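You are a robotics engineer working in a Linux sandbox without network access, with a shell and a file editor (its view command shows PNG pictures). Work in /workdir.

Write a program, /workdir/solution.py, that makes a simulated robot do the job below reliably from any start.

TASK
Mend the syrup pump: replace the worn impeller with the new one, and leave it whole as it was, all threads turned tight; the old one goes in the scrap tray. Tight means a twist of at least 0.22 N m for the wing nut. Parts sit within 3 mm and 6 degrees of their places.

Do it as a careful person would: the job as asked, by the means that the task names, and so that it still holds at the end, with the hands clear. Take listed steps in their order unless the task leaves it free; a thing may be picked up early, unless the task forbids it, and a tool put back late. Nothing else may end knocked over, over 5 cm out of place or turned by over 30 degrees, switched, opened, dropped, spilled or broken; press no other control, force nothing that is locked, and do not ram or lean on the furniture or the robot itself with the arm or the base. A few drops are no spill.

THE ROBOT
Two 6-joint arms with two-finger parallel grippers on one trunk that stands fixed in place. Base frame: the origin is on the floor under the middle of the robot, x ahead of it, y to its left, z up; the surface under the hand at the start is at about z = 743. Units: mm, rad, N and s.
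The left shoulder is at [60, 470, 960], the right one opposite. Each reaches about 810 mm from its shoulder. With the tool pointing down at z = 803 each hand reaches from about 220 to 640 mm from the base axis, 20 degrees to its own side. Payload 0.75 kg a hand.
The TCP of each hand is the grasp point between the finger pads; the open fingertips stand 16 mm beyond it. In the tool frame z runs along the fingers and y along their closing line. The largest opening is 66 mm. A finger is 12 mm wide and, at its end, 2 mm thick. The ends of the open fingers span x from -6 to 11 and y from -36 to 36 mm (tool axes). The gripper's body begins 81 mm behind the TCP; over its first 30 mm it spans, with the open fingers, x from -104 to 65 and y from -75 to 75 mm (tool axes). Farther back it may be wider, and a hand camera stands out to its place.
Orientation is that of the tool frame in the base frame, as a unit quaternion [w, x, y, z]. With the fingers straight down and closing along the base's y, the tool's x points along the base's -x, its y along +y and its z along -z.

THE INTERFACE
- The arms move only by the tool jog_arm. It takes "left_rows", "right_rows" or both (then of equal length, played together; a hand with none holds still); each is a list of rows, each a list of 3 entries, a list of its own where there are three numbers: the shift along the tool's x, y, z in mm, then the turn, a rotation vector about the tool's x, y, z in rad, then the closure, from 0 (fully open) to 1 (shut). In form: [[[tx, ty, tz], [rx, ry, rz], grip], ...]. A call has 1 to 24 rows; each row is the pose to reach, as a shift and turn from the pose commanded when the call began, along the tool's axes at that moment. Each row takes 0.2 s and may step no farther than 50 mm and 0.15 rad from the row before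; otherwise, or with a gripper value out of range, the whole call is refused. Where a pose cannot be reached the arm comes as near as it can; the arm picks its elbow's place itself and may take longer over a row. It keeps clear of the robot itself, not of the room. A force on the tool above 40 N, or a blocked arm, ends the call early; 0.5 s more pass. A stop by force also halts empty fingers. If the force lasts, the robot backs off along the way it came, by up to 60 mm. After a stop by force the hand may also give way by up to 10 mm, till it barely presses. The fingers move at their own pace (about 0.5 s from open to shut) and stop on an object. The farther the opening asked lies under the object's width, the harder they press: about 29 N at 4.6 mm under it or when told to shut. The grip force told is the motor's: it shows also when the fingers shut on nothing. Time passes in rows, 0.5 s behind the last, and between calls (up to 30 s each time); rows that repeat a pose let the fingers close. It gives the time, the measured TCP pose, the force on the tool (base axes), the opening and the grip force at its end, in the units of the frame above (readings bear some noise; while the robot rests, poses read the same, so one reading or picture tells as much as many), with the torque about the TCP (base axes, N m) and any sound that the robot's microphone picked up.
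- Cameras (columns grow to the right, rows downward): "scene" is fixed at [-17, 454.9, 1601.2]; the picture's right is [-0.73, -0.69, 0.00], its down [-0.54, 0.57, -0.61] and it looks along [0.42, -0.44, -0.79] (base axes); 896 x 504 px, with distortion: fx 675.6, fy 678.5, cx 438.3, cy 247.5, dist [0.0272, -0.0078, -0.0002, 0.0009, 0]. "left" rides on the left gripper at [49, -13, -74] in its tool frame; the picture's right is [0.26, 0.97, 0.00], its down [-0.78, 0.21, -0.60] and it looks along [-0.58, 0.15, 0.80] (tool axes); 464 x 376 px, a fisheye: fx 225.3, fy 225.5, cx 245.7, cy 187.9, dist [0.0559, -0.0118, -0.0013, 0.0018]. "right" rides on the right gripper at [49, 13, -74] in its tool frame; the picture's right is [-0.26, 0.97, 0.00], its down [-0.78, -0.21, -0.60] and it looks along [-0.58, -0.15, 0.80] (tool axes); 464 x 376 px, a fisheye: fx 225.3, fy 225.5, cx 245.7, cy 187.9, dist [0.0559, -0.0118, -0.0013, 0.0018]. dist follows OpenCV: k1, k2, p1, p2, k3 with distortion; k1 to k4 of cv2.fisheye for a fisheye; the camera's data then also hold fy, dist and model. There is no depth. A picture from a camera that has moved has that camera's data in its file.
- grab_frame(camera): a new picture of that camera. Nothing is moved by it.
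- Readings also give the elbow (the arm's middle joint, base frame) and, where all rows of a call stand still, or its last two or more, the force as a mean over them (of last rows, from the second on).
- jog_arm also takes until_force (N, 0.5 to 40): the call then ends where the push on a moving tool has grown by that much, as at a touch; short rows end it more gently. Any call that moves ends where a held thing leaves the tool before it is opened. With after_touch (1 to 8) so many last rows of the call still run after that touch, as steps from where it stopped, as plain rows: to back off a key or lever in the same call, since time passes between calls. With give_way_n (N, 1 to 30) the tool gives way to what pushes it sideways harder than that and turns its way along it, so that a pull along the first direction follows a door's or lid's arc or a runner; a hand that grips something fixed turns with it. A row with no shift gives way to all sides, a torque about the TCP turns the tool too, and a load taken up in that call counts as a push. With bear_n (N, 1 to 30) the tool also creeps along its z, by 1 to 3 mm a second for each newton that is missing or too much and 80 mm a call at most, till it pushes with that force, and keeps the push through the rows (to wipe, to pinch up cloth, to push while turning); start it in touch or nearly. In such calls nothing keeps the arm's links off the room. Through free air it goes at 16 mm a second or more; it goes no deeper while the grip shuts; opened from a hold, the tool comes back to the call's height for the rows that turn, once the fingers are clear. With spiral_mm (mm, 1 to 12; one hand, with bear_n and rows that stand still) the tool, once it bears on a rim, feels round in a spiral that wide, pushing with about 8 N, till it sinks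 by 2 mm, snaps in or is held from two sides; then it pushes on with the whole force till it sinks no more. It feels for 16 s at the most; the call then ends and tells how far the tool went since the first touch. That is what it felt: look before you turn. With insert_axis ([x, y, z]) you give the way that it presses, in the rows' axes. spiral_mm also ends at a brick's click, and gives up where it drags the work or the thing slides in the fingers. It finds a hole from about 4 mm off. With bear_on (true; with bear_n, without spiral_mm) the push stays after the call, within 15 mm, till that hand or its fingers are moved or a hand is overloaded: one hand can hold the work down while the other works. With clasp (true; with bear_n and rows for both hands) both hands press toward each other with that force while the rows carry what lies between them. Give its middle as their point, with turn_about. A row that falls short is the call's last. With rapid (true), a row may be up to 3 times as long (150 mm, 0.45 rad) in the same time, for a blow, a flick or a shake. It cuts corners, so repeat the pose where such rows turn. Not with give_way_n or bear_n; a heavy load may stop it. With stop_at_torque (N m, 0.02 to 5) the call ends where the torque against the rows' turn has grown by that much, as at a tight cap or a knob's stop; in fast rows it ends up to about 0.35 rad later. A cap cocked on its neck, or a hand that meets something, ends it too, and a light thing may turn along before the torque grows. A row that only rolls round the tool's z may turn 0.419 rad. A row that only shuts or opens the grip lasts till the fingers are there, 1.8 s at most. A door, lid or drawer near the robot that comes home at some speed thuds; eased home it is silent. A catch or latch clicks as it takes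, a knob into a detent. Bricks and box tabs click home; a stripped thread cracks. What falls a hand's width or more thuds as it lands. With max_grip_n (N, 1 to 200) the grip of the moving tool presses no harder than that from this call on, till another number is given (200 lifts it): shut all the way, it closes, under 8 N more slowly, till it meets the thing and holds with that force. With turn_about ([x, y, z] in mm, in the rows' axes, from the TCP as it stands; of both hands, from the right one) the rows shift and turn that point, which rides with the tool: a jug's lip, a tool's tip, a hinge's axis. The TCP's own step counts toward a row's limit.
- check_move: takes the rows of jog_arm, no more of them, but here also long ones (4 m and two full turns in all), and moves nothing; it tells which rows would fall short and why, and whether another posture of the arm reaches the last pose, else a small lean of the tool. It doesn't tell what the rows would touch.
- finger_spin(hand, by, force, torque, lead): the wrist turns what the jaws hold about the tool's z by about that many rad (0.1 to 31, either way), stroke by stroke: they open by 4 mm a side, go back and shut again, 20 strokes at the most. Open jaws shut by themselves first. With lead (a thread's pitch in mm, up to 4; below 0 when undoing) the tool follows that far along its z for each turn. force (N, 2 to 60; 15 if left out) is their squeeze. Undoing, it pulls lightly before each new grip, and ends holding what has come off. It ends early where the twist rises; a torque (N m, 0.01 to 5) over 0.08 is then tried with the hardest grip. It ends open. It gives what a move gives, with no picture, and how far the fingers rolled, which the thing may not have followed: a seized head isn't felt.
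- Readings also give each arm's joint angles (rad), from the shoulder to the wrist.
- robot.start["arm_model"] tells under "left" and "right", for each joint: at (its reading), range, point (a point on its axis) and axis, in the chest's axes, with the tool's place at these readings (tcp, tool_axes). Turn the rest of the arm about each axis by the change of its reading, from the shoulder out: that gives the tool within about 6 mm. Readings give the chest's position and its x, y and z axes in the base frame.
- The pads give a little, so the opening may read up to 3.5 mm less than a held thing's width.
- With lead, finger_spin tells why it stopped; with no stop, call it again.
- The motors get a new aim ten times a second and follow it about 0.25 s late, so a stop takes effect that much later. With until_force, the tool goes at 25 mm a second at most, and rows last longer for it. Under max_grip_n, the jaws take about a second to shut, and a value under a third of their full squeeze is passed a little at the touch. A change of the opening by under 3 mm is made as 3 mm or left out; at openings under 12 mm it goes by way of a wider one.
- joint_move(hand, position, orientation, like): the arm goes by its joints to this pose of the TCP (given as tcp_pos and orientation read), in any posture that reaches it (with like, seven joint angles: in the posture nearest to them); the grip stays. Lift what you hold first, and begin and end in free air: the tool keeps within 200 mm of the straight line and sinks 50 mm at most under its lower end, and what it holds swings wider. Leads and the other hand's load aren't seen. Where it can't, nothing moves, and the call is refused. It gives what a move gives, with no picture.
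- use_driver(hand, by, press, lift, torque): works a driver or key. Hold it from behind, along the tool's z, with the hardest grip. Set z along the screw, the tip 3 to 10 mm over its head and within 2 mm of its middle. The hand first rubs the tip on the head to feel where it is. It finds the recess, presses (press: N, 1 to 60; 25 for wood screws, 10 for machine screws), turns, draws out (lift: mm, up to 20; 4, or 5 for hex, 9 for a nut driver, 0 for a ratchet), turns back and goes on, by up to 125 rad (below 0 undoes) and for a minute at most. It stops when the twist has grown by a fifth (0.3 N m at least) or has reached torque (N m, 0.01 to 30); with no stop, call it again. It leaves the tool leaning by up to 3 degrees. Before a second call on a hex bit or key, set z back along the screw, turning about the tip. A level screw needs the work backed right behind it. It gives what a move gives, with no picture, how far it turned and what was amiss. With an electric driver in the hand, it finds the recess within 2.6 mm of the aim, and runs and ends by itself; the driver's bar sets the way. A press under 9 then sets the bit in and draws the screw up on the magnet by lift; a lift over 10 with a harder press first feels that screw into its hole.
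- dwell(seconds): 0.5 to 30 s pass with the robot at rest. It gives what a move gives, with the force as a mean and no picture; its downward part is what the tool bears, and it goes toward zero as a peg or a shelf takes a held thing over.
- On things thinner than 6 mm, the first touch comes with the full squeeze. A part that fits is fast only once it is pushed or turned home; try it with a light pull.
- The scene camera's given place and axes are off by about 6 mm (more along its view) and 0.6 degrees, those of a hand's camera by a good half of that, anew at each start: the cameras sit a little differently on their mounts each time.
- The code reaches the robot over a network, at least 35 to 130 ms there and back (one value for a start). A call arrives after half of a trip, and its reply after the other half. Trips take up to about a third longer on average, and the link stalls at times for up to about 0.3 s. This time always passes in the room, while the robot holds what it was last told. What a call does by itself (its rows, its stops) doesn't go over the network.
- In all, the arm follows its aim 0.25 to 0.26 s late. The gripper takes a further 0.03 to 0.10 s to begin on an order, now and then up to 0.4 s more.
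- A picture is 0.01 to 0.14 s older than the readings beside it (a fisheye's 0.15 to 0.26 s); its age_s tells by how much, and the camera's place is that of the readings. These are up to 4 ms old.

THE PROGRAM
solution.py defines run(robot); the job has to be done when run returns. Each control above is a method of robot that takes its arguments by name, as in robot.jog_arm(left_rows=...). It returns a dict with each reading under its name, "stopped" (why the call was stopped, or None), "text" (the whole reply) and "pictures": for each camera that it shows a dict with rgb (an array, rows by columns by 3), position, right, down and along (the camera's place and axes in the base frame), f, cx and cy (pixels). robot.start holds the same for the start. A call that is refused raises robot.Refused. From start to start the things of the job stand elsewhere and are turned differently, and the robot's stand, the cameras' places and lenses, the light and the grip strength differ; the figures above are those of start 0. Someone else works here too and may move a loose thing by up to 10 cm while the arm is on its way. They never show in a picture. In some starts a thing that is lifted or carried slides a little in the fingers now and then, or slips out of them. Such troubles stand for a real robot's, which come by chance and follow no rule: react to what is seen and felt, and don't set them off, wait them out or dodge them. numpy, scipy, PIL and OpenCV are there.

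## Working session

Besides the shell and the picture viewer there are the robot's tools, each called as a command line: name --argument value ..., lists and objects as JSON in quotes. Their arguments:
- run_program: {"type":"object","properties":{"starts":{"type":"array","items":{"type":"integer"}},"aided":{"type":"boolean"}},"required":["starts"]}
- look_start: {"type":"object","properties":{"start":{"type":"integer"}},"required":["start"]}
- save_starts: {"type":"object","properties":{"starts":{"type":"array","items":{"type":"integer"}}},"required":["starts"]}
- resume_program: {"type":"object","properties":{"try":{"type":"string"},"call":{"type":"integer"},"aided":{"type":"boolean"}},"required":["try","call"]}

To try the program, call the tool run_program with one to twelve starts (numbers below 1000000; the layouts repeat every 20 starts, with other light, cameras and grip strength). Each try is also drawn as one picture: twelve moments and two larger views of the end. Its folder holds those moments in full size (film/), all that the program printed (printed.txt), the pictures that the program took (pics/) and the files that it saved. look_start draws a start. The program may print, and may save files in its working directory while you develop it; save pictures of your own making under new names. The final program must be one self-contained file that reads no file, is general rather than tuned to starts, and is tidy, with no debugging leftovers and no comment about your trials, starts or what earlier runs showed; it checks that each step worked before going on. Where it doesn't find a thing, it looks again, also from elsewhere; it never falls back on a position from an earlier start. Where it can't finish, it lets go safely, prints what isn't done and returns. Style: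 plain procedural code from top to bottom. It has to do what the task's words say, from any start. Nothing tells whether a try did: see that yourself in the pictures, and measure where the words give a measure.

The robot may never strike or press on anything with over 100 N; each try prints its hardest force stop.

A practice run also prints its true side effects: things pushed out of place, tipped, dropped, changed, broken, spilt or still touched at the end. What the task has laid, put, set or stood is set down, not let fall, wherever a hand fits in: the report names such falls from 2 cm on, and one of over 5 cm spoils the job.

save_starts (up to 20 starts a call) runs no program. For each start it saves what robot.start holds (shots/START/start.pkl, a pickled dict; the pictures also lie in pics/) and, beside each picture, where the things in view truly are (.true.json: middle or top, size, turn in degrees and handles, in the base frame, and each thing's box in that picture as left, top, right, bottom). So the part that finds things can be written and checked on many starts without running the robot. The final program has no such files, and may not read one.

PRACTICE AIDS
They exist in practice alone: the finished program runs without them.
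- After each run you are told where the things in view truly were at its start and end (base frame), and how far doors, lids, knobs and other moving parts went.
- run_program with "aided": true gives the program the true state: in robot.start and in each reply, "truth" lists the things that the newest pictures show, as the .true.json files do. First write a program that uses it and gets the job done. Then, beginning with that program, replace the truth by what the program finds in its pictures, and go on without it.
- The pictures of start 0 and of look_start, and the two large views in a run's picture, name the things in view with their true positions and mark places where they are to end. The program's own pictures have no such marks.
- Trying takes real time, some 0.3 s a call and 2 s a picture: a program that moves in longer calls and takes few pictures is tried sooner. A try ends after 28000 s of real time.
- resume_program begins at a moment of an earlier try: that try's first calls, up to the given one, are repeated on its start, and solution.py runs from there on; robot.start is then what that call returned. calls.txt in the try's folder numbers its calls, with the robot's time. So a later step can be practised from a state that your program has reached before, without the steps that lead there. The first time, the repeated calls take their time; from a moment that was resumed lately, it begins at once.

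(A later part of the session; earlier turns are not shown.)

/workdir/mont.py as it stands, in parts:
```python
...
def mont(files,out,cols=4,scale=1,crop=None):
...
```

View /workdir/tmp/a.png

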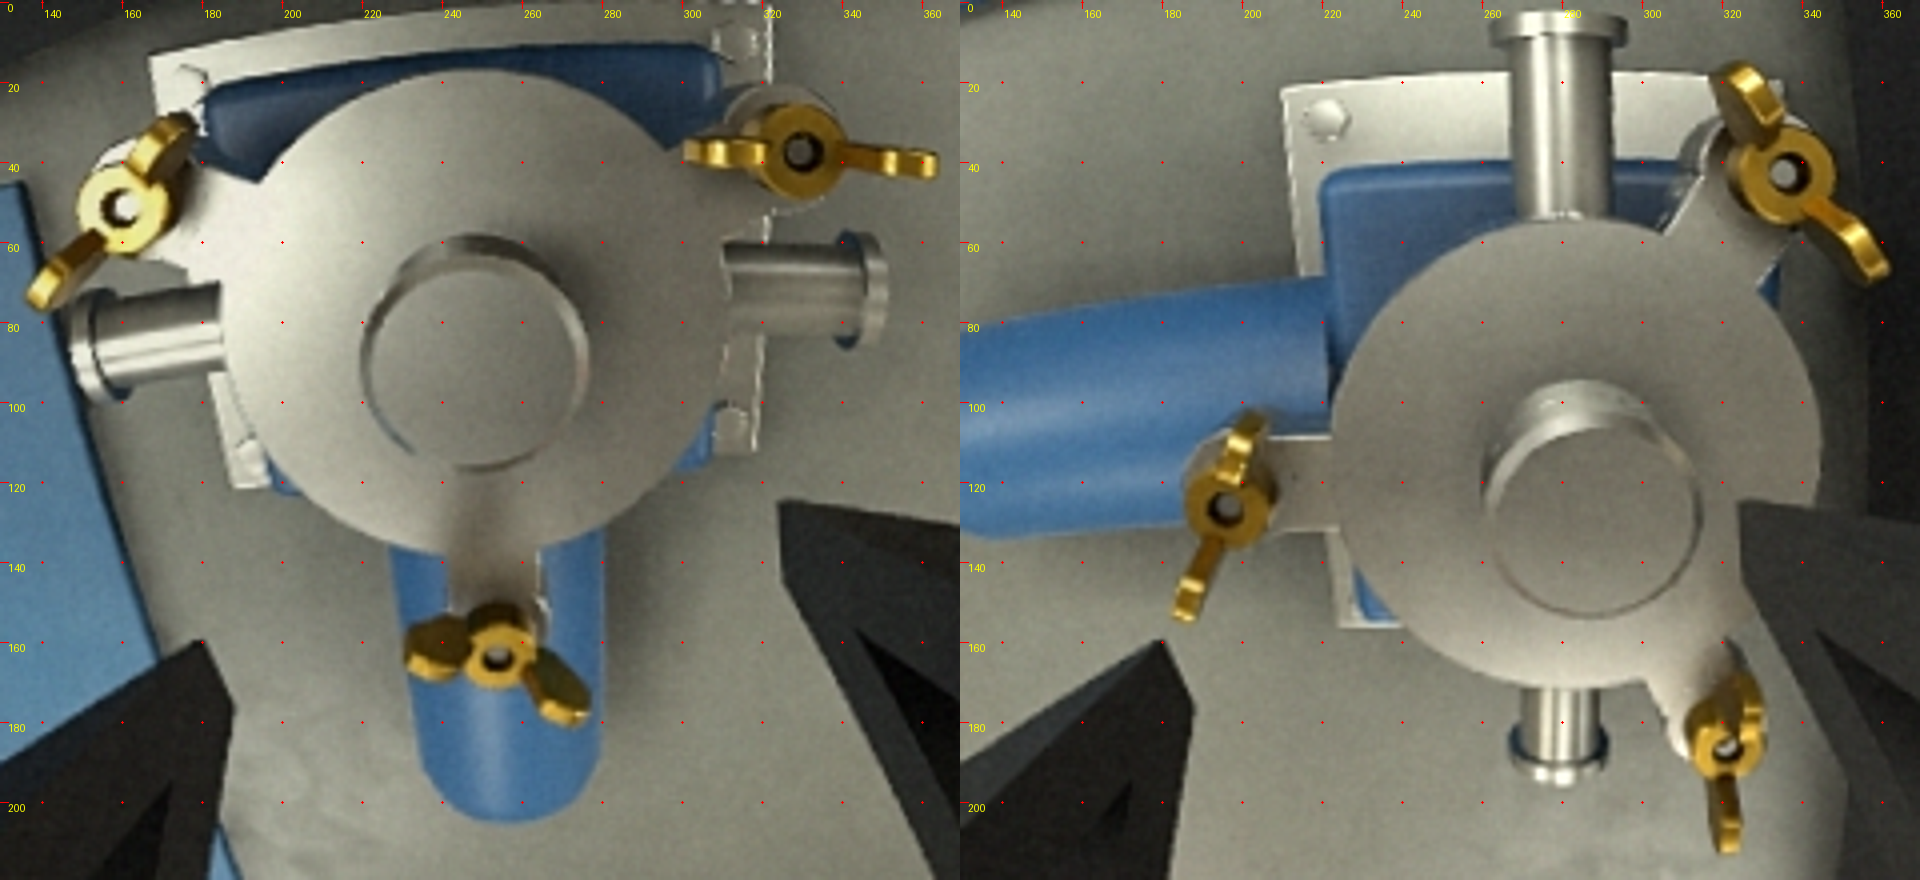

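```bash
cd /workdir; cat > geo.py <<'E'
import numpy as np, cv2, pickle
from scipy.spatial.transform import Rotation as Rot
def frame(R=np.eye(3),p=(0,0,0)):
    T=np.eye(4); T[:3,:3]=R; T[:3,3]=p; return T
def rot(v): return Rot.from_rotvec(v).as_matrix()
def rotvec(R): return Rot.from_matrix(R).as_rotvec()
def inv(T): return frame(T[:3,:3].T,-T[:3,:3].T@T[:3,3])
def apply(T,P): return np.asarray(P,float)@T[:3,:3].T+T[:3,3]
def unit(v): return v/np.maximum(np.linalg.norm(v,axis=-1,keepdims=True),1e-9)
def cam_pose(pic):
    u,_,v=np.linalg.svd(np.c_[pic['right'],pic['down'],pic['along']]); return frame(u@v,pic['position'])
def tool_pose(r,h):
    q=r[h+'_orientation']; return frame(Rot.from_quat([q[1],q[2],q[3],q[0]]).as_matrix(),r[h+'_tcp_pos'])
def project(pic,P):
    P=np.asarray(P,float); k=pic['dist']; x,y,z=P[...,0],P[...,1],P[...,2]
    if pic['model']=='fisheye':
        r=np.maximum(np.hypot(x,y),1e-9); t=np.arctan2(r,z); t2=np.minimum(t,1.5)**2
        g=t*(1+t2*(k[0]+t2*(k[1]+t2*(k[2]+t2*k[3]))))/r; x,y=x*g,y*g
    else:
        x,y=x/z,y/z; r2=x*x+y*y; g=1+r2*(k[0]+r2*(k[1]+r2*k[4]))
        x,y=x*g+2*k[2]*x*y+k[3]*(r2+2*x*x),y*g+k[2]*(r2+2*y*y)+2*k[3]*x*y
    return np.stack([pic['f']*x+pic['cx'],pic['fy']*y+pic['cy']],-1)
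def rays(pic,uv):
    uv=np.asarray(uv,float); x=(uv[...,0]-pic['cx'])/pic['f']; y=(uv[...,1]-pic['cy'])/pic['fy']; k=pic['dist']
    d=np.maximum(np.hypot(x,y),1e-9); t=d.copy()
    if pic['model']=='fisheye':
        for _ in range(8): t2=t*t; t=d/(1+t2*(k[0]+t2*(k[1]+t2*(k[2]+t2*k[3]))))
    else:
        for _ in range(8): t2=t*t; t=d/(1+t2*(k[0]+t2*(k[1]+t2*k[4])))
        t=np.arctan(t)
    return np.stack([x/d*np.sin(t),y/d*np.sin(t),np.cos(t)],-1)
def load(run):
    L=pickle.load(open(f'/workdir/runs/{run}/log.pkl','rb')); out=[]; last=None
    for i,(n,k,r) in enumerate(L):
        if isinstance(r,dict):
            if 'left_tcp_pos' in r: last=r
            for c,p in r.get('pictures',{}).items(): out.append(dict(p,cam=c,read=last,call=i,truth=r.get('truth')))
    return L,out
E
cat > fit0.py <<'E'
from geo import *
from scipy.optimize import least_squares
L,P=load('002_start1'); P=[p for p in P if p['cam']=='right']
print([p['call'] for p in P])
def px(X,Y,o=0): return [130+(X-o)/4-.5,Y/4-.5]
def model(g):
    zb,hx0,hx1,hy=g
    return np.array([[60,0,zb],[-30,51.96,zb],[-30,-51.96,zb],[0,0,24],[-hx0,-hy,-100],[hx1,-hy,-100],[hx1,hy,-100]])
obs={2:[px(498,655),px(801,152),px(122,208),px(475,367),px(149,58),px(232,489),px(757,450)],
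     4:[px(1227,507,960),px(1727,752,960),px(1789,176,960),px(1593,522,960),px(1783,82,960),px(1283,92,960),px(1340,627,960)]}
s=.943
W=frame(rot([0,0,np.radians(-8)]),[254.7,-199.3,741+104*s])
def res(x):
    o=[]
    for j,(i,uv) in enumerate(obs.items()):
        T=cam_pose(P[i])@frame(rot(x[4+6*j:7+6*j]),x[7+6*j:10+6*j])
        o.append((project(P[i],apply(inv(T)@W,model(x[:4])*s))-uv).ravel())
    return np.concatenate(o)
r=least_squares(res,np.r_[11,66,66,70,np.zeros(12)]); np.set_printoptions(precision=3,suppress=True); print(r.x,r.fun)
x=r.x
for j,(i,pts) in enumerate([(2,[(px(475,68),0),(px(221,320),0),(px(475,268),24),(px(475,468),24),(px(450,570),0),(px(540,570),0),(px(205,95),-50),(px(718,48),-50),(px(712,465),-50),(px(390,560),-70),(px(606,540),-70),(px(510,823),-45),(px(885,285),-15),(px(800,243),-22),(px(800,333),-22),(px(801,104),11)])]):
    T=inv(W)@cam_pose(P[i])@frame(rot(x[4+6*j:7+6*j]),x[7+6*j:10+6*j])
    for uv,z in pts:
        d=T[:3,:3]@rays(P[i],uv); print(uv,(T[:3,3]+d*(z*s-T[2,3])/d[2])/s)
E
python3 fit0.py
```

```text
[0, 2, 4, 6, 8, 10, 12, 14, 16, 18, 20, 23, 25, 27, 29]
[11.483 63.495 65.153 79.909 -0.049  0.008 -0.037 -2.947  1.875  0.263
  0.028 -0.018 -0.06  -4.914  5.444  2.304] [ 0.201  0.166  0.191 -0.322  0.266 -0.082 -0.381  0.18  -0.374 -0.009
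  0.642 -0.35  -0.572  0.41   0.287  0.243  0.23   0.296 -0.639 -0.076
  0.145 -0.116 -0.088  0.162  0.319 -0.761 -0.241  0.209]
[248.25, 16.5] [-43.584   3.765   0.   ]
[184.75, 79.5] [ -6.864 -43.198   0.   ]
[248.25, 66.5] [-14.807   1.431  24.   ]
[248.25, 116.5] [16.084 -1.075 24.   ]
[242.0, 142.0] [46.781 -8.498  0.   ]
[264.5, 142.0] [48.102  9.066  0.   ]
[180.75, 23.25] [-47.719 -52.582 -50.   ]
[309.0, 11.5] [-48.538  54.07  -50.   ]
[307.5, 115.75] [ 48.41   54.374 -50.   ]
[227.0, 139.5] [ 79.889 -30.454 -70.   ]
[281.0, 134.5] [ 78.096  30.349 -70.   ]
[257.0, 205.25] [161.     -1.757 -45.   ]
[350.75, 70.75] [ -3.85   78.947 -15.   ]
[329.5, 60.25] [-10.251  63.491 -22.   ]
[329.5, 82.75] [  8.056  64.586 -22.   ]
[329.75, 25.5] [-37.245  51.847  11.   ]
```

```bash
cd /workdir; cat > pm.py <<'E'
from geo import *
from scipy.ndimage import map_coordinates
G0=dict(Rc=44,arm=9,lug=11,Rk=15.5,zk=24,bx=49,by=54,bz=-44,br=4,px=64,py=79,pz=-100,mr=30,mz=-70,mx=163,pr=9.5,poz=-24,nr=7.5,nz=11,nb=3,z0=0,z1=0,z2=0,Rs=60)
def seg(a,b,r=0,out=(0,0,0),n=10):
    a,b=np.array(a,float),np.array(b,float); t=(np.arange(n)[:,None]+.5)/n
    return np.c_[a+(b-a)*t,np.tile(unit(b-a),(n,1)),np.tile(out,(n,1)),np.full(n,r)]
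def arc(c,R,a0=0,a1=360,n=24,r=0):
    a=np.radians(a0+(a1-a0)*(np.arange(n)+.5)/n); o=np.c_[np.cos(a),np.sin(a),0*a]
    return np.c_[np.array(c)+R*o,-o[:,1],o[:,0],0*a,o,np.full(n,r)]
def turn(E,deg):
    R=rot([0,0,np.radians(deg)]); return np.c_[E[:,:3]@R.T,E[:,3:6]@R.T,E[:,6:9]@R.T,E[:,9:]]
def edges(g):
    g=type('G',(),g); E=[]
    for k,dz in enumerate((g.z0,g.z1,g.z2)):
        E+=[turn(np.vstack([arc((0,0,0),g.Rc,14,106,24),seg((44,g.arm,0),(53,g.arm,0),n=4),seg((44,-g.arm,0),(53,-g.arm,0),n=4),arc((g.Rs,0,0),g.lug,-120,120,14),
           arc((g.Rs,0,g.nz+dz),g.nr,n=16),arc((g.Rs,0,g.nz+dz),g.nb,n=10)]),120*k)]
    E+=[arc((0,0,g.zk),g.Rk,n=32)]
    for s in (1,-1):
        x,y,z=g.bx-g.br,g.by-g.br,g.bz-g.br
        for zz in (z,g.pz+g.br):
            E+=[seg((s*x,-y,zz),(s*x,y,zz),g.br,(s,0,0),20),seg((-x,s*y,zz),(x,s*y,zz),g.br,(0,s,0),20)]
        E+=[seg((s*g.px,-g.py,g.pz),(s*g.px,g.py,g.pz),n=30),seg((-g.px,s*g.py,g.pz),(g.px,s*g.py,g.pz),n=26)]
        E+=[seg((55,0,g.mz),(150,0,g.mz),g.mr,(0,s,0),24)]
        for q in (1,-1): E+=[seg((0,46*s,g.poz),(0,74*s,g.poz),g.pr,(q,0,0),8)]
    return np.vstack(E)
def solid(P,g):
    g=type('G',(),g); x,y,z=P[...,0],P[...,1],P[...,2]; r=np.hypot(x,y); m=.5
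    a=(np.arctan2(y,x)+np.pi/3)%(2*np.pi/3)-np.pi/3; u,v=r*np.cos(a),r*np.sin(a); d=np.hypot(u-60,v)
    S=(r<g.Rc-m)&(z<-m)|(r<17)&(z<g.zk-2)
    S|=((d<g.lug-m)|(u<60)&(abs(v)<g.arm-m))&(z<-m)&(z>-18)
    S|=(d<g.nr-m)&(z>0)&(z<g.nz-m)
    S|=(abs(x)<g.bx-m)&(abs(y)<g.by-m)&(z<g.bz-2.5)&(z>g.pz+3)
    S|=(x>0)&(x<g.mx)&(np.hypot(y,z-g.mz)<g.mr-m)
    S|=(abs(y)<80)&(np.hypot(x,z-g.poz)<g.pr-m+3*(abs(y)>75))
    return S
def contour(E,eye):
    v=E[:,:3]-eye; v=v-E[:,3:6]*np.sum(v*E[:,3:6],1,keepdims=True); D=np.linalg.norm(v,axis=1,keepdims=True); v=v/D
    n=np.cross(E[:,3:6],v); n*=np.where(np.sum(n*E[:,6:9],1,keepdims=True)<0,-1,1); r=E[:,9:10]
    return E[:,:3]+r*(n*np.sqrt(1-(r/D)**2)-v*r/D),n
def visible(E,eye,g):
    P,n=contour(E,eye); d=unit(eye-P); t=np.arange(1.5,160,2.)[None,:,None]
    ok=~solid(P[:,None]+d[:,None]*t,g).any(1)
    back=solid(P[:,None]+n[:,None]*.5-d[:,None]*t[:,:6],g).any(1)&(E[:,9]>0)&(E[:,9]<6)
    return ok&~back
def prep(pic):
    if 'lab' not in pic:
        lab=cv2.cvtColor(pic['rgb'].astype(np.float32)/255,cv2.COLOR_RGB2Lab); pic['lab']=lab
        b=cv2.GaussianBlur(lab,(0,0),.7)
        pic['gx']=cv2.Sobel(b,-1,1,0,ksize=3)/8; pic['gy']=cv2.Sobel(b,-1,0,1,ksize=3)/8
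def samp(img,uv): return cv2.remap(img,uv[...,0].astype(np.float32),uv[...,1].astype(np.float32),cv2.INTER_CUBIC)
FM=np.zeros((376,464),np.uint8)
cv2.fillPoly(FM,[np.array([[180,148],[200,175],[185,376],[0,376],[0,220],[70,212]]),np.array([[314,115],[464,135],[464,376],[415,376],[316,150]])],1)
def pix(pic,T,E):
    P,_=contour(E,inv(T)[:3,3]); uv=project(pic,apply(T,P)); t=unit(project(pic,apply(T,P+E[:,3:6]*.1))-uv)
    return uv,np.c_[-t[:,1],t[:,0]]
def match(pic,T,E,g,reach,ok=None):
    prep(pic); uv,n=pix(pic,T,E); H,W=pic['rgb'].shape[:2]
    if ok is None: ok=visible(E,inv(T)[:3,3],g)
    ok=ok&(uv[:,0]>2)&(uv[:,1]>2)&(uv[:,0]<W-3)&(uv[:,1]<H-3)
    if pic['model']=='fisheye':
        i=np.clip(uv.round().astype(int),0,[W-1,H-1]); fm=FM if pic['cam']=='right' else np.roll(FM[:,::-1],28,1)
        ok&=fm[i[:,1],i[:,0]]==0
    t=np.arange(-reach-.5,reach+.51,.25); q=uv[:,None]+n[:,None]*t[None,:,None]
    gx,gy=samp(pic['gx'],q),samp(pic['gy'],q)
    a=np.linalg.norm(gx*n[:,None,:1]+gy*n[:,None,1:],axis=2); b=np.linalg.norm(gx*n[:,None,1:]-gy*n[:,None,:1],axis=2)
    pk=np.zeros_like(a,bool); pk[:,1:-1]=(a[:,1:-1]>a[:,:-2])&(a[:,1:-1]>=a[:,2:]); pk&=(a>1.2)&(b<.5*a)
    sc=pk*np.sqrt(a)*np.exp(-.5*(t/reach*1.5)**2); j=sc.argmax(1); ok&=sc.max(1)>0
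    return ok,uv+n*t[j][:,None],n
def fit(pic,T,g,reaches=(8,6,4,3,2,2),E=None):
    E=edges(g) if E is None else E; vis=visible(E,inv(T)[:3,3],g)
    for reach in reaches:
        ok,q,n=match(pic,T,E,g,reach,vis); e,q,n=E[ok],q[ok],n[ok]
        P,_=contour(e,inv(T)[:3,3])
        f=lambda T:np.sum((project(pic,apply(T,P))-q)*n,1)
        for _ in range(4):
            r=f(T); st=np.array([1e-3]*3+[.1]*3)
            J=np.stack([(f(T@frame(rot(d[:3]),d[3:]))-r) for d in np.diag(st)],1)/st
            w=1/(1+(r/(reach/4))**2)**2; A=J.T@(J*w[:,None])+np.diag([1/.05**2]*3+[1/10**2]*3)
            d=-np.linalg.solve(A,J.T@(w*r)); T=T@frame(rot(d[:3]),d[3:])
    r=f(T); return T,np.sum(np.exp(-.5*(r/.5)**2)),np.linalg.inv(A)
def draw(pic,T,g,k=3,box=None,E=None,vis=None):
    E=edges(g) if E is None else E; uv,n=pix(pic,T,E); vis=visible(E,inv(T)[:3,3],g) if vis is None else vis; ok,q,_=match(pic,T,E,g,2,vis)
    im=cv2.resize(pic['rgb'],None,fx=k,fy=k,interpolation=cv2.INTER_CUBIC)
    for u,v,o,qq in zip(uv,vis,ok,q):
        if v and abs(u).max()<2000: cv2.circle(im,tuple((((u+.5)*k-.5)*16).astype(int)),16,(0,255,0) if o and np.linalg.norm(u-qq)<.7 else (255,0,0),-1,cv2.LINE_AA,4)
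    if box: im=im[box[1]*k:box[3]*k,box[0]*k:box[2]*k]
    return im
E
cat > fit1.py <<'E'
from pm import *; from mont import mont
from scipy.optimize import least_squares
np.set_printoptions(precision=2,suppress=True)
L,P=load('002_start1'); P=[p for p in P if p['cam']=='right'][1:11]
s=.943
W=frame(rot([0,0,np.radians(-8)]),[254.7,-199.3,741+104*s])
def gold(p):
    prep(p); lab=p['lab']; m=((lab[...,2]>22)&(lab[...,1]<.5*lab[...,2])).astype(np.uint8)
    m=cv2.morphologyEx(m,cv2.MORPH_CLOSE,np.ones((5,5)))
    n,l,st,c=cv2.connectedComponentsWithStats(m); return c[1:][st[1:,4]>60]
N=np.array([[60,0,13],[-30,51.96,13],[-30,-51.96,13]])
g=dict(G0,z0=1.1,z2=1.9); ims=[]; Ts=[]
rng=np.random.default_rng(0)
for p in P:
    T=inv(cam_pose(p))@W; T[:3,3]/=s
    c=gold(p); uv=project(p,apply(T,N)); d=np.linalg.norm(uv[:,None]-c,axis=2); ok=d.min(1)<40; q=c[d.argmin(1)]
    best=None
    for k in range(8):
        T1=T@frame(rot(np.r_[rng.normal(0,.04,2),0]))
        x=least_squares(lambda x:np.r_[(project(p,apply(T1@frame(rot(x[:3]),x[3:]),N))-q)[ok].ravel()/2,x/[.01,.01,.05,10,10,4]],np.zeros(6)).x
        r=fit(p,T1@frame(rot(x[:3]),x[3:]),g)
        if best is None or r[1]>best[1]: best=r
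    Ts.append(best[0]); print(best[1])
pickle.dump(Ts,open('tmp/Ts.pkl','wb'))
keys=[k for k in g if k not in('Rs','mx','z1')]
for it,reach in enumerate((3,3,2,2,2)):
    M=[match(p,T,edges(g),g,reach) for p,T in zip(P,Ts)]
    def res(x):
        E=edges(dict(g,**{k:g[k]+v for k,v in zip(keys,x)})); o=[x[:len(keys)]/3]
        for j,(p,T,(ok,q,n)) in enumerate(zip(P,Ts,M)):
            d=x[len(keys)+6*j:][:6]; o.append(np.sum((pix(p,T@frame(rot(d[:3]/100),d[3:]),E[ok])[0]-q[ok])*n[ok],1))
        return np.concatenate(o)
    r=least_squares(res,np.zeros(len(keys)+6*len(P)),loss='cauchy',f_scale=.4,max_nfev=12); x=r.x
    g=dict(g,**{k:g[k]+v for k,v in zip(keys,x)}); Ts=[T@frame(rot(d[:3]/100),d[3:]) for T,d in zip(Ts,x[len(keys):].reshape(-1,6))]
    print({k:round(float(v),2) for k,v in g.items()},np.median(abs(r.fun)))
for p,T in zip(P,Ts):
    T=T.copy(); T[:3,3]*=s; C=W@inv(T); C0=cam_pose(p); print(np.degrees(rotvec(C[:3,:3]@C0[:3,:3].T)),C[:3,3]-C0[:3,3],p['read']['right_joint angles'])
mont([draw(P[i],Ts[i],g,3,(110,0,390,220)) for i in (0,3,6,9)],'tmp/a.png',2)
E
time python3 fit1.py
```

```text
261.6507398070945
201.4802211119768
190.9743107096531
208.38483824988157
197.84116665747356
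185.08114808231318
196.38201882745176
168.3155166224313
160.64867747087933
127.97413784864388
{'Rc': 43.86, 'arm': 9.13, 'lug': 10.87, 'Rk': 14.91, 'zk': 24.8, 'bx': 50.25, 'by': 55.19, 'bz': -44.65, 'br': 9.7, 'px': 64.42, 'py': 79.48, 'pz': -98.31, 'mr': 30.09, 'mz': -72.81, 'mx': 163.0, 'pr': 9.52, 'poz': -29.31, 'nr': 7.38, 'nz': 10.6, 'nb': 3.21, 'z0': 0.72, 'z1': 0.0, 'z2': 1.61, 'Rs': 60.0} 0.21465275927235364
{'Rc': 43.87, 'arm': 9.13, 'lug': 10.88, 'Rk': 14.89, 'zk': 24.88, 'bx': 50.38, 'by': 55.19, 'bz': -44.17, 'br': 9.35, 'px': 64.48, 'py': 79.76, 'pz': -98.13, 'mr': 30.13, 'mz': -73.05, 'mx': 163.0, 'pr': 9.53, 'poz': -29.82, 'nr': 7.4, 'nz': 10.63, 'nb': 3.23, 'z0': 0.62, 'z1': 0.0, 'z2': 1.74, 'Rs': 60.0} 0.217874825968185
{'Rc': 43.87, 'arm': 9.13, 'lug': 10.95, 'Rk': 14.87, 'zk': 24.91, 'bx': 50.37, 'by': 55.16, 'bz': -43.89, 'br': 9.16, 'px': 64.52, 'py': 79.81, 'pz': -98.27, 'mr': 30.14, 'mz': -73.12, 'mx': 163.0, 'pr': 9.54, 'poz': -29.55, 'nr': 7.4, 'nz': 10.71, 'nb': 3.23, 'z0': 0.6, 'z1': 0.0, 'z2': 1.64, 'Rs': 60.0} 0.23790471366011012
{'Rc': 43.86, 'arm': 9.12, 'lug': 10.91, 'Rk': 14.88, 'zk': 24.87, 'bx': 50.33, 'by': 55.11, 'bz': -43.73, 'br': 9.09, 'px': 64.49, 'py': 79.73, 'pz': -98.06, 'mr': 30.12, 'mz': -73.0, 'mx': 163.0, 'pr': 9.53, 'poz': -29.64, 'nr': 7.4, 'nz': 10.69, 'nb': 3.23, 'z0': 0.59, 'z1': 0.0, 'z2': 1.61, 'Rs': 60.0} 0.24132021100458134
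{'Rc': 43.88, 'arm': 9.13, 'lug': 10.96, 'Rk': 14.88, 'zk': 24.88, 'bx': 50.34, 'by': 55.1, 'bz': -43.62, 'br': 9.06, 'px': 64.48, 'py': 79.73, 'pz': -98.01, 'mr': 30.12, 'mz': -72.95, 'mx': 163.0, 'pr': 9.55, 'poz': -29.71, 'nr': 7.4, 'nz': 10.72, 'nb': 3.22, 'z0': 0.62, 'z1': 0.0, 'z2': 1.66, 'Rs': 60.0} 0.2421916697315679
[-1.93 -2.01  1.54] [ 4.34 -3.77 -1.32] [0.913, -0.031, 0.0, 1.878, -0.007, 1.292, 0.916]
[-1.73 -2.03  2.13] [ 1.73 -3.16  0.88] [0.915, 0.054, 0.0, 2.018, -0.01, 1.061, 0.92]
[-1.64 -2.33  1.7 ] [ 5.37 -0.45 -1.25] [0.915, 0.061, 0.0, 2.019, -0.01, 1.054, 0.124]
[-2.09 -2.04  2.02] [6.98 4.31 0.78] [0.915, 0.061, 0.0, 2.021, -0.009, 1.054, -0.675]
[-2.3  -2.42  1.62] [4.39 8.76 2.2 ] [0.915, 0.063, 0.0, 2.021, -0.01, 1.054, -1.478]
[-1.83 -2.13  2.92] [ 6.13 -1.43 -1.1 ] [0.915, 0.063, 0.0, 2.021, -0.01, 1.054, 0.108]
[-1.69 -2.2   2.37] [-2.87 -1.39 -3.17] [0.915, 0.063, 0.0, 2.021, -0.01, 1.054, 1.71]
[-1.98 -2.42  2.59] [-7.94 -1.19 -2.43] [0.813, 0.15, 0.0, 1.96, -0.009, 1.037, 1.618]
[-1.87 -2.18  1.66] [ 1.46 -2.06 -2.61] [0.812, 0.155, 0.0, 1.955, -0.01, 1.031, 0.529]
[-2.44 -2.01  1.38] [ 5.04  1.82 -0.09] [0.81, 0.157, 0.0, 1.955, -0.012, 1.031, -0.372]
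real	0m16.421s
user	0m20.612s
sys	0m0.212s
```

View /workdir/tmp/a.png

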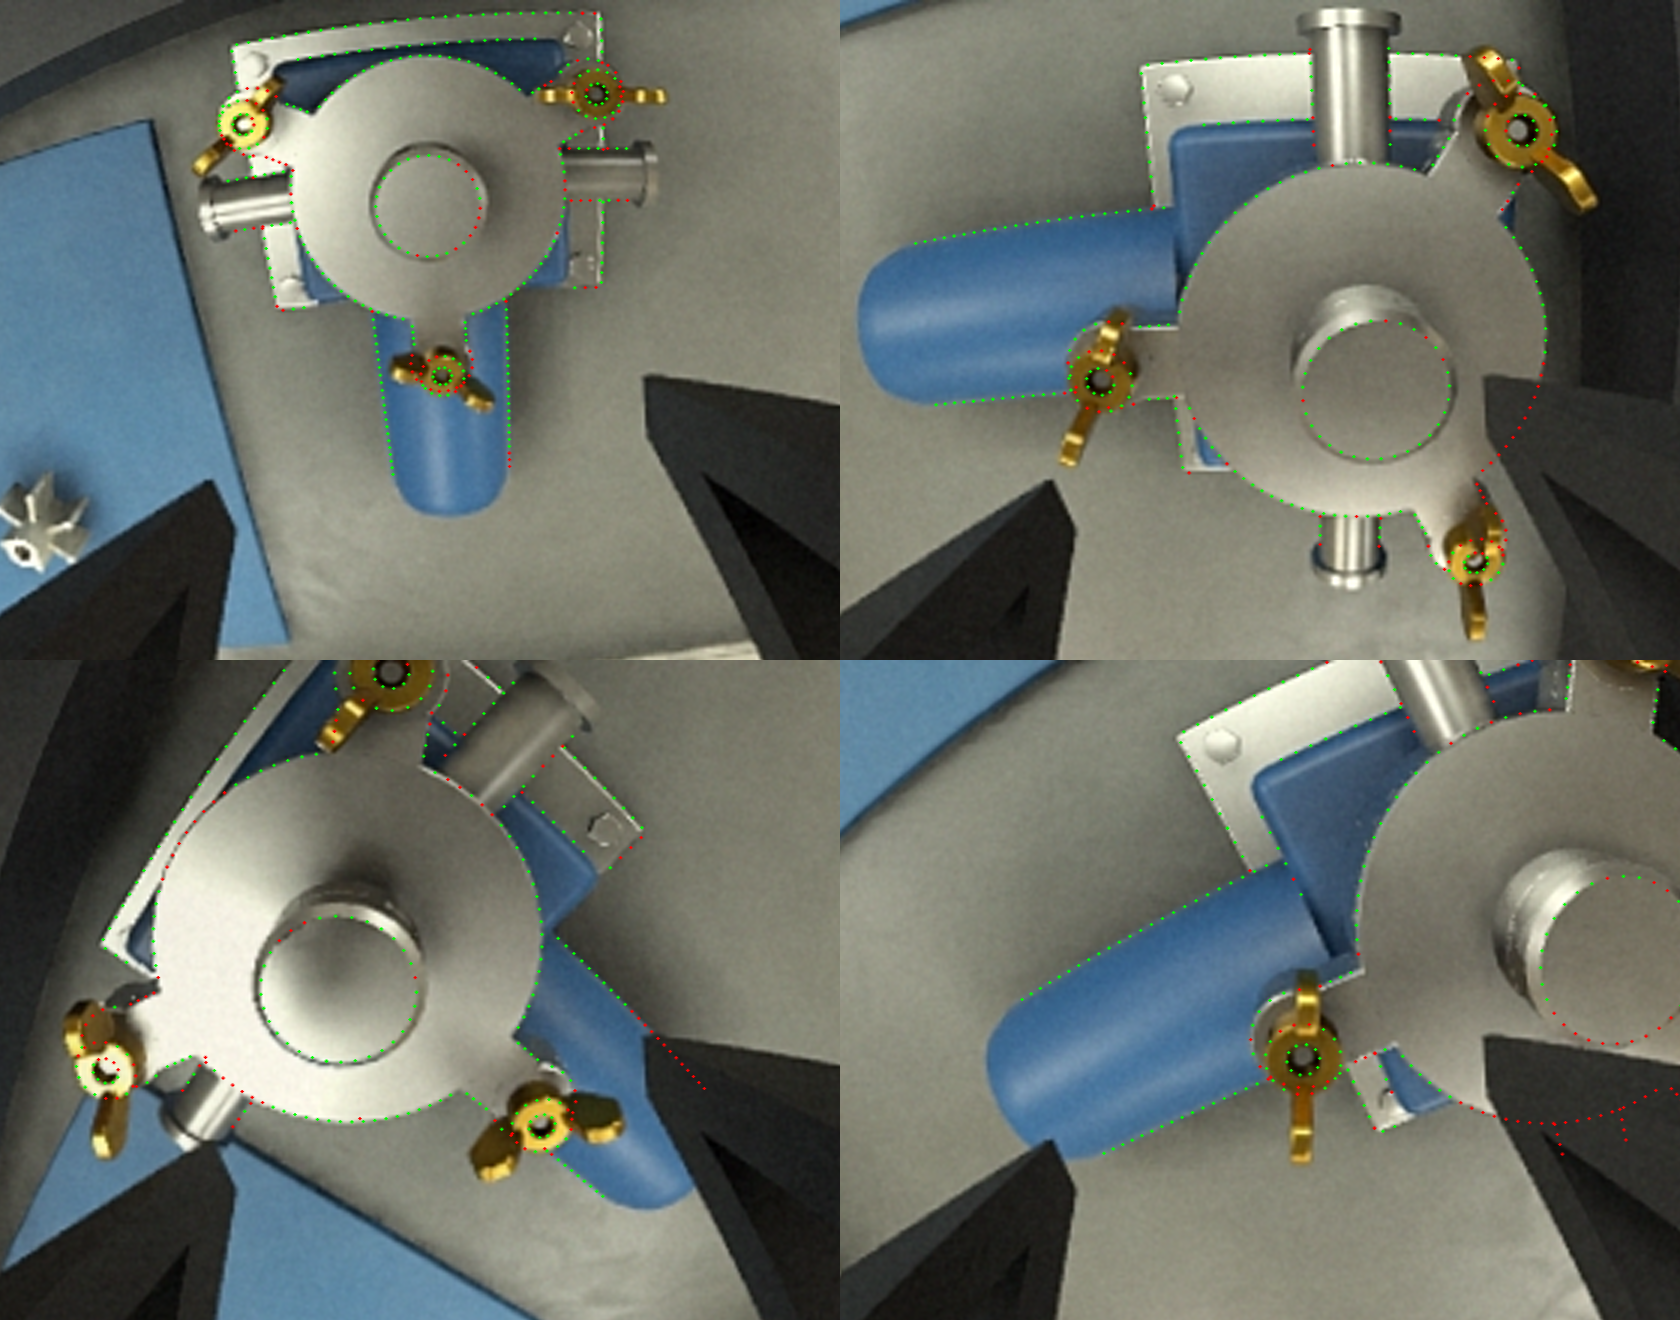

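```bash
cd /workdir; cat > solution.py <<'E'
import sys; sys.path.insert(0,'/workdir')
from geo import *
LOG=[]
def down(yaw,tilt=0):
    return rot([0,0,yaw])@rot([0,-tilt,0])@np.diag([-1.,1,-1])
def run(robot):
    def call(n,**k):
        r=getattr(robot,n)(**k); LOG.append((n,k,r)); return r
    r=robot.start; LOG.append(('start',{},r))
    cmd={h:tool_pose(r,h) for h in ('left','right')}
    def move(h,p,R,g=0,step=30):
        D=inv(cmd[h])@frame(R,p); d=D[:3,3]; w=rotvec(D[:3,:3])
        n=int(max(1,np.ceil(np.linalg.norm(d)/step),np.ceil(np.linalg.norm(w)/0.145)))
        rows=[[list(d*(i+1)/n),list(w*(i+1)/n),g] for i in range(n)]
        r=call('jog_arm',**{h+'_rows':rows+rows[-1:]*2}); cmd[h]=frame(R,p)
        T=tool_pose(r,h); print(h,np.round(p),'err',np.round(T[:3,3]-p,1),np.round(np.degrees(rotvec(T[:3,:3]@R.T)),2),r[h+'_ft_force'],r['stopped'],[k for k in r if 'short' in k])
        return r
    c=np.mean([t['centre'] for t in r['truth'] if t['name']=='wing nut'],0)
    try:
        for h,sg in (('left',1),('right',-1)): move(h,[330,470*sg,1050],down(0))
        for h,sg in (('right',-1),('left',1)):
            sh=np.array([60,470*sg,0]); v=(c-sh)*[1,1,0]; D=np.linalg.norm(v); az=np.arctan2(v[1],v[0])
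            for da,dr,z,yaw,tilt in [(0,-60,150,0,0),(0,-40,70,0,0),(0,0,60,0,0),(0,0,60,1.2,0),(0,0,60,2.4,0),(0,0,60,0,0),(0,0,60,-1.2,0),(0,0,60,-2.4,0),(0,0,130,-1,0),(0,-40,70,0,.3),(0,-70,70,0,.6),(0,-100,50,0,.9),(0,-120,60,None,0),(0,-200,60,None,0),(0,-200,150,None,.3),(.2,0,60,None,0),(.35,-50,80,None,.3),(0,-60,100,0,0),(-.2,0,60,None,0),(-.35,-50,80,None,.3),(0,-60,150,0,0)]:
                R=np.clip(D+dr,230,np.sqrt(590**2-(c[2]+z+200*np.cos(tilt)-960)**2)+(200*np.sin(tilt) if yaw==0 else 0))
                p=sh+[R*np.cos(az+da),R*np.sin(az+da),c[2]+z]
                y=az+yaw if yaw is not None else np.arctan2(c[1]-p[1],c[0]-p[0])
                move(h,p,down(y,tilt)); call('grab_frame',camera=h)
            move(h,[380,470*sg,900],down(0))
            for g in (0,.25,.5,.75,1):
                move(h,[380,470*sg,900],down(0),g); call('grab_frame',camera=h)
            move(h,[330,470*sg,1050],down(0))
        call('grab_frame',camera='scene')
    finally: pickle.dump(LOG,open('log.pkl','wb'))
E
```

```text
(no output)
```

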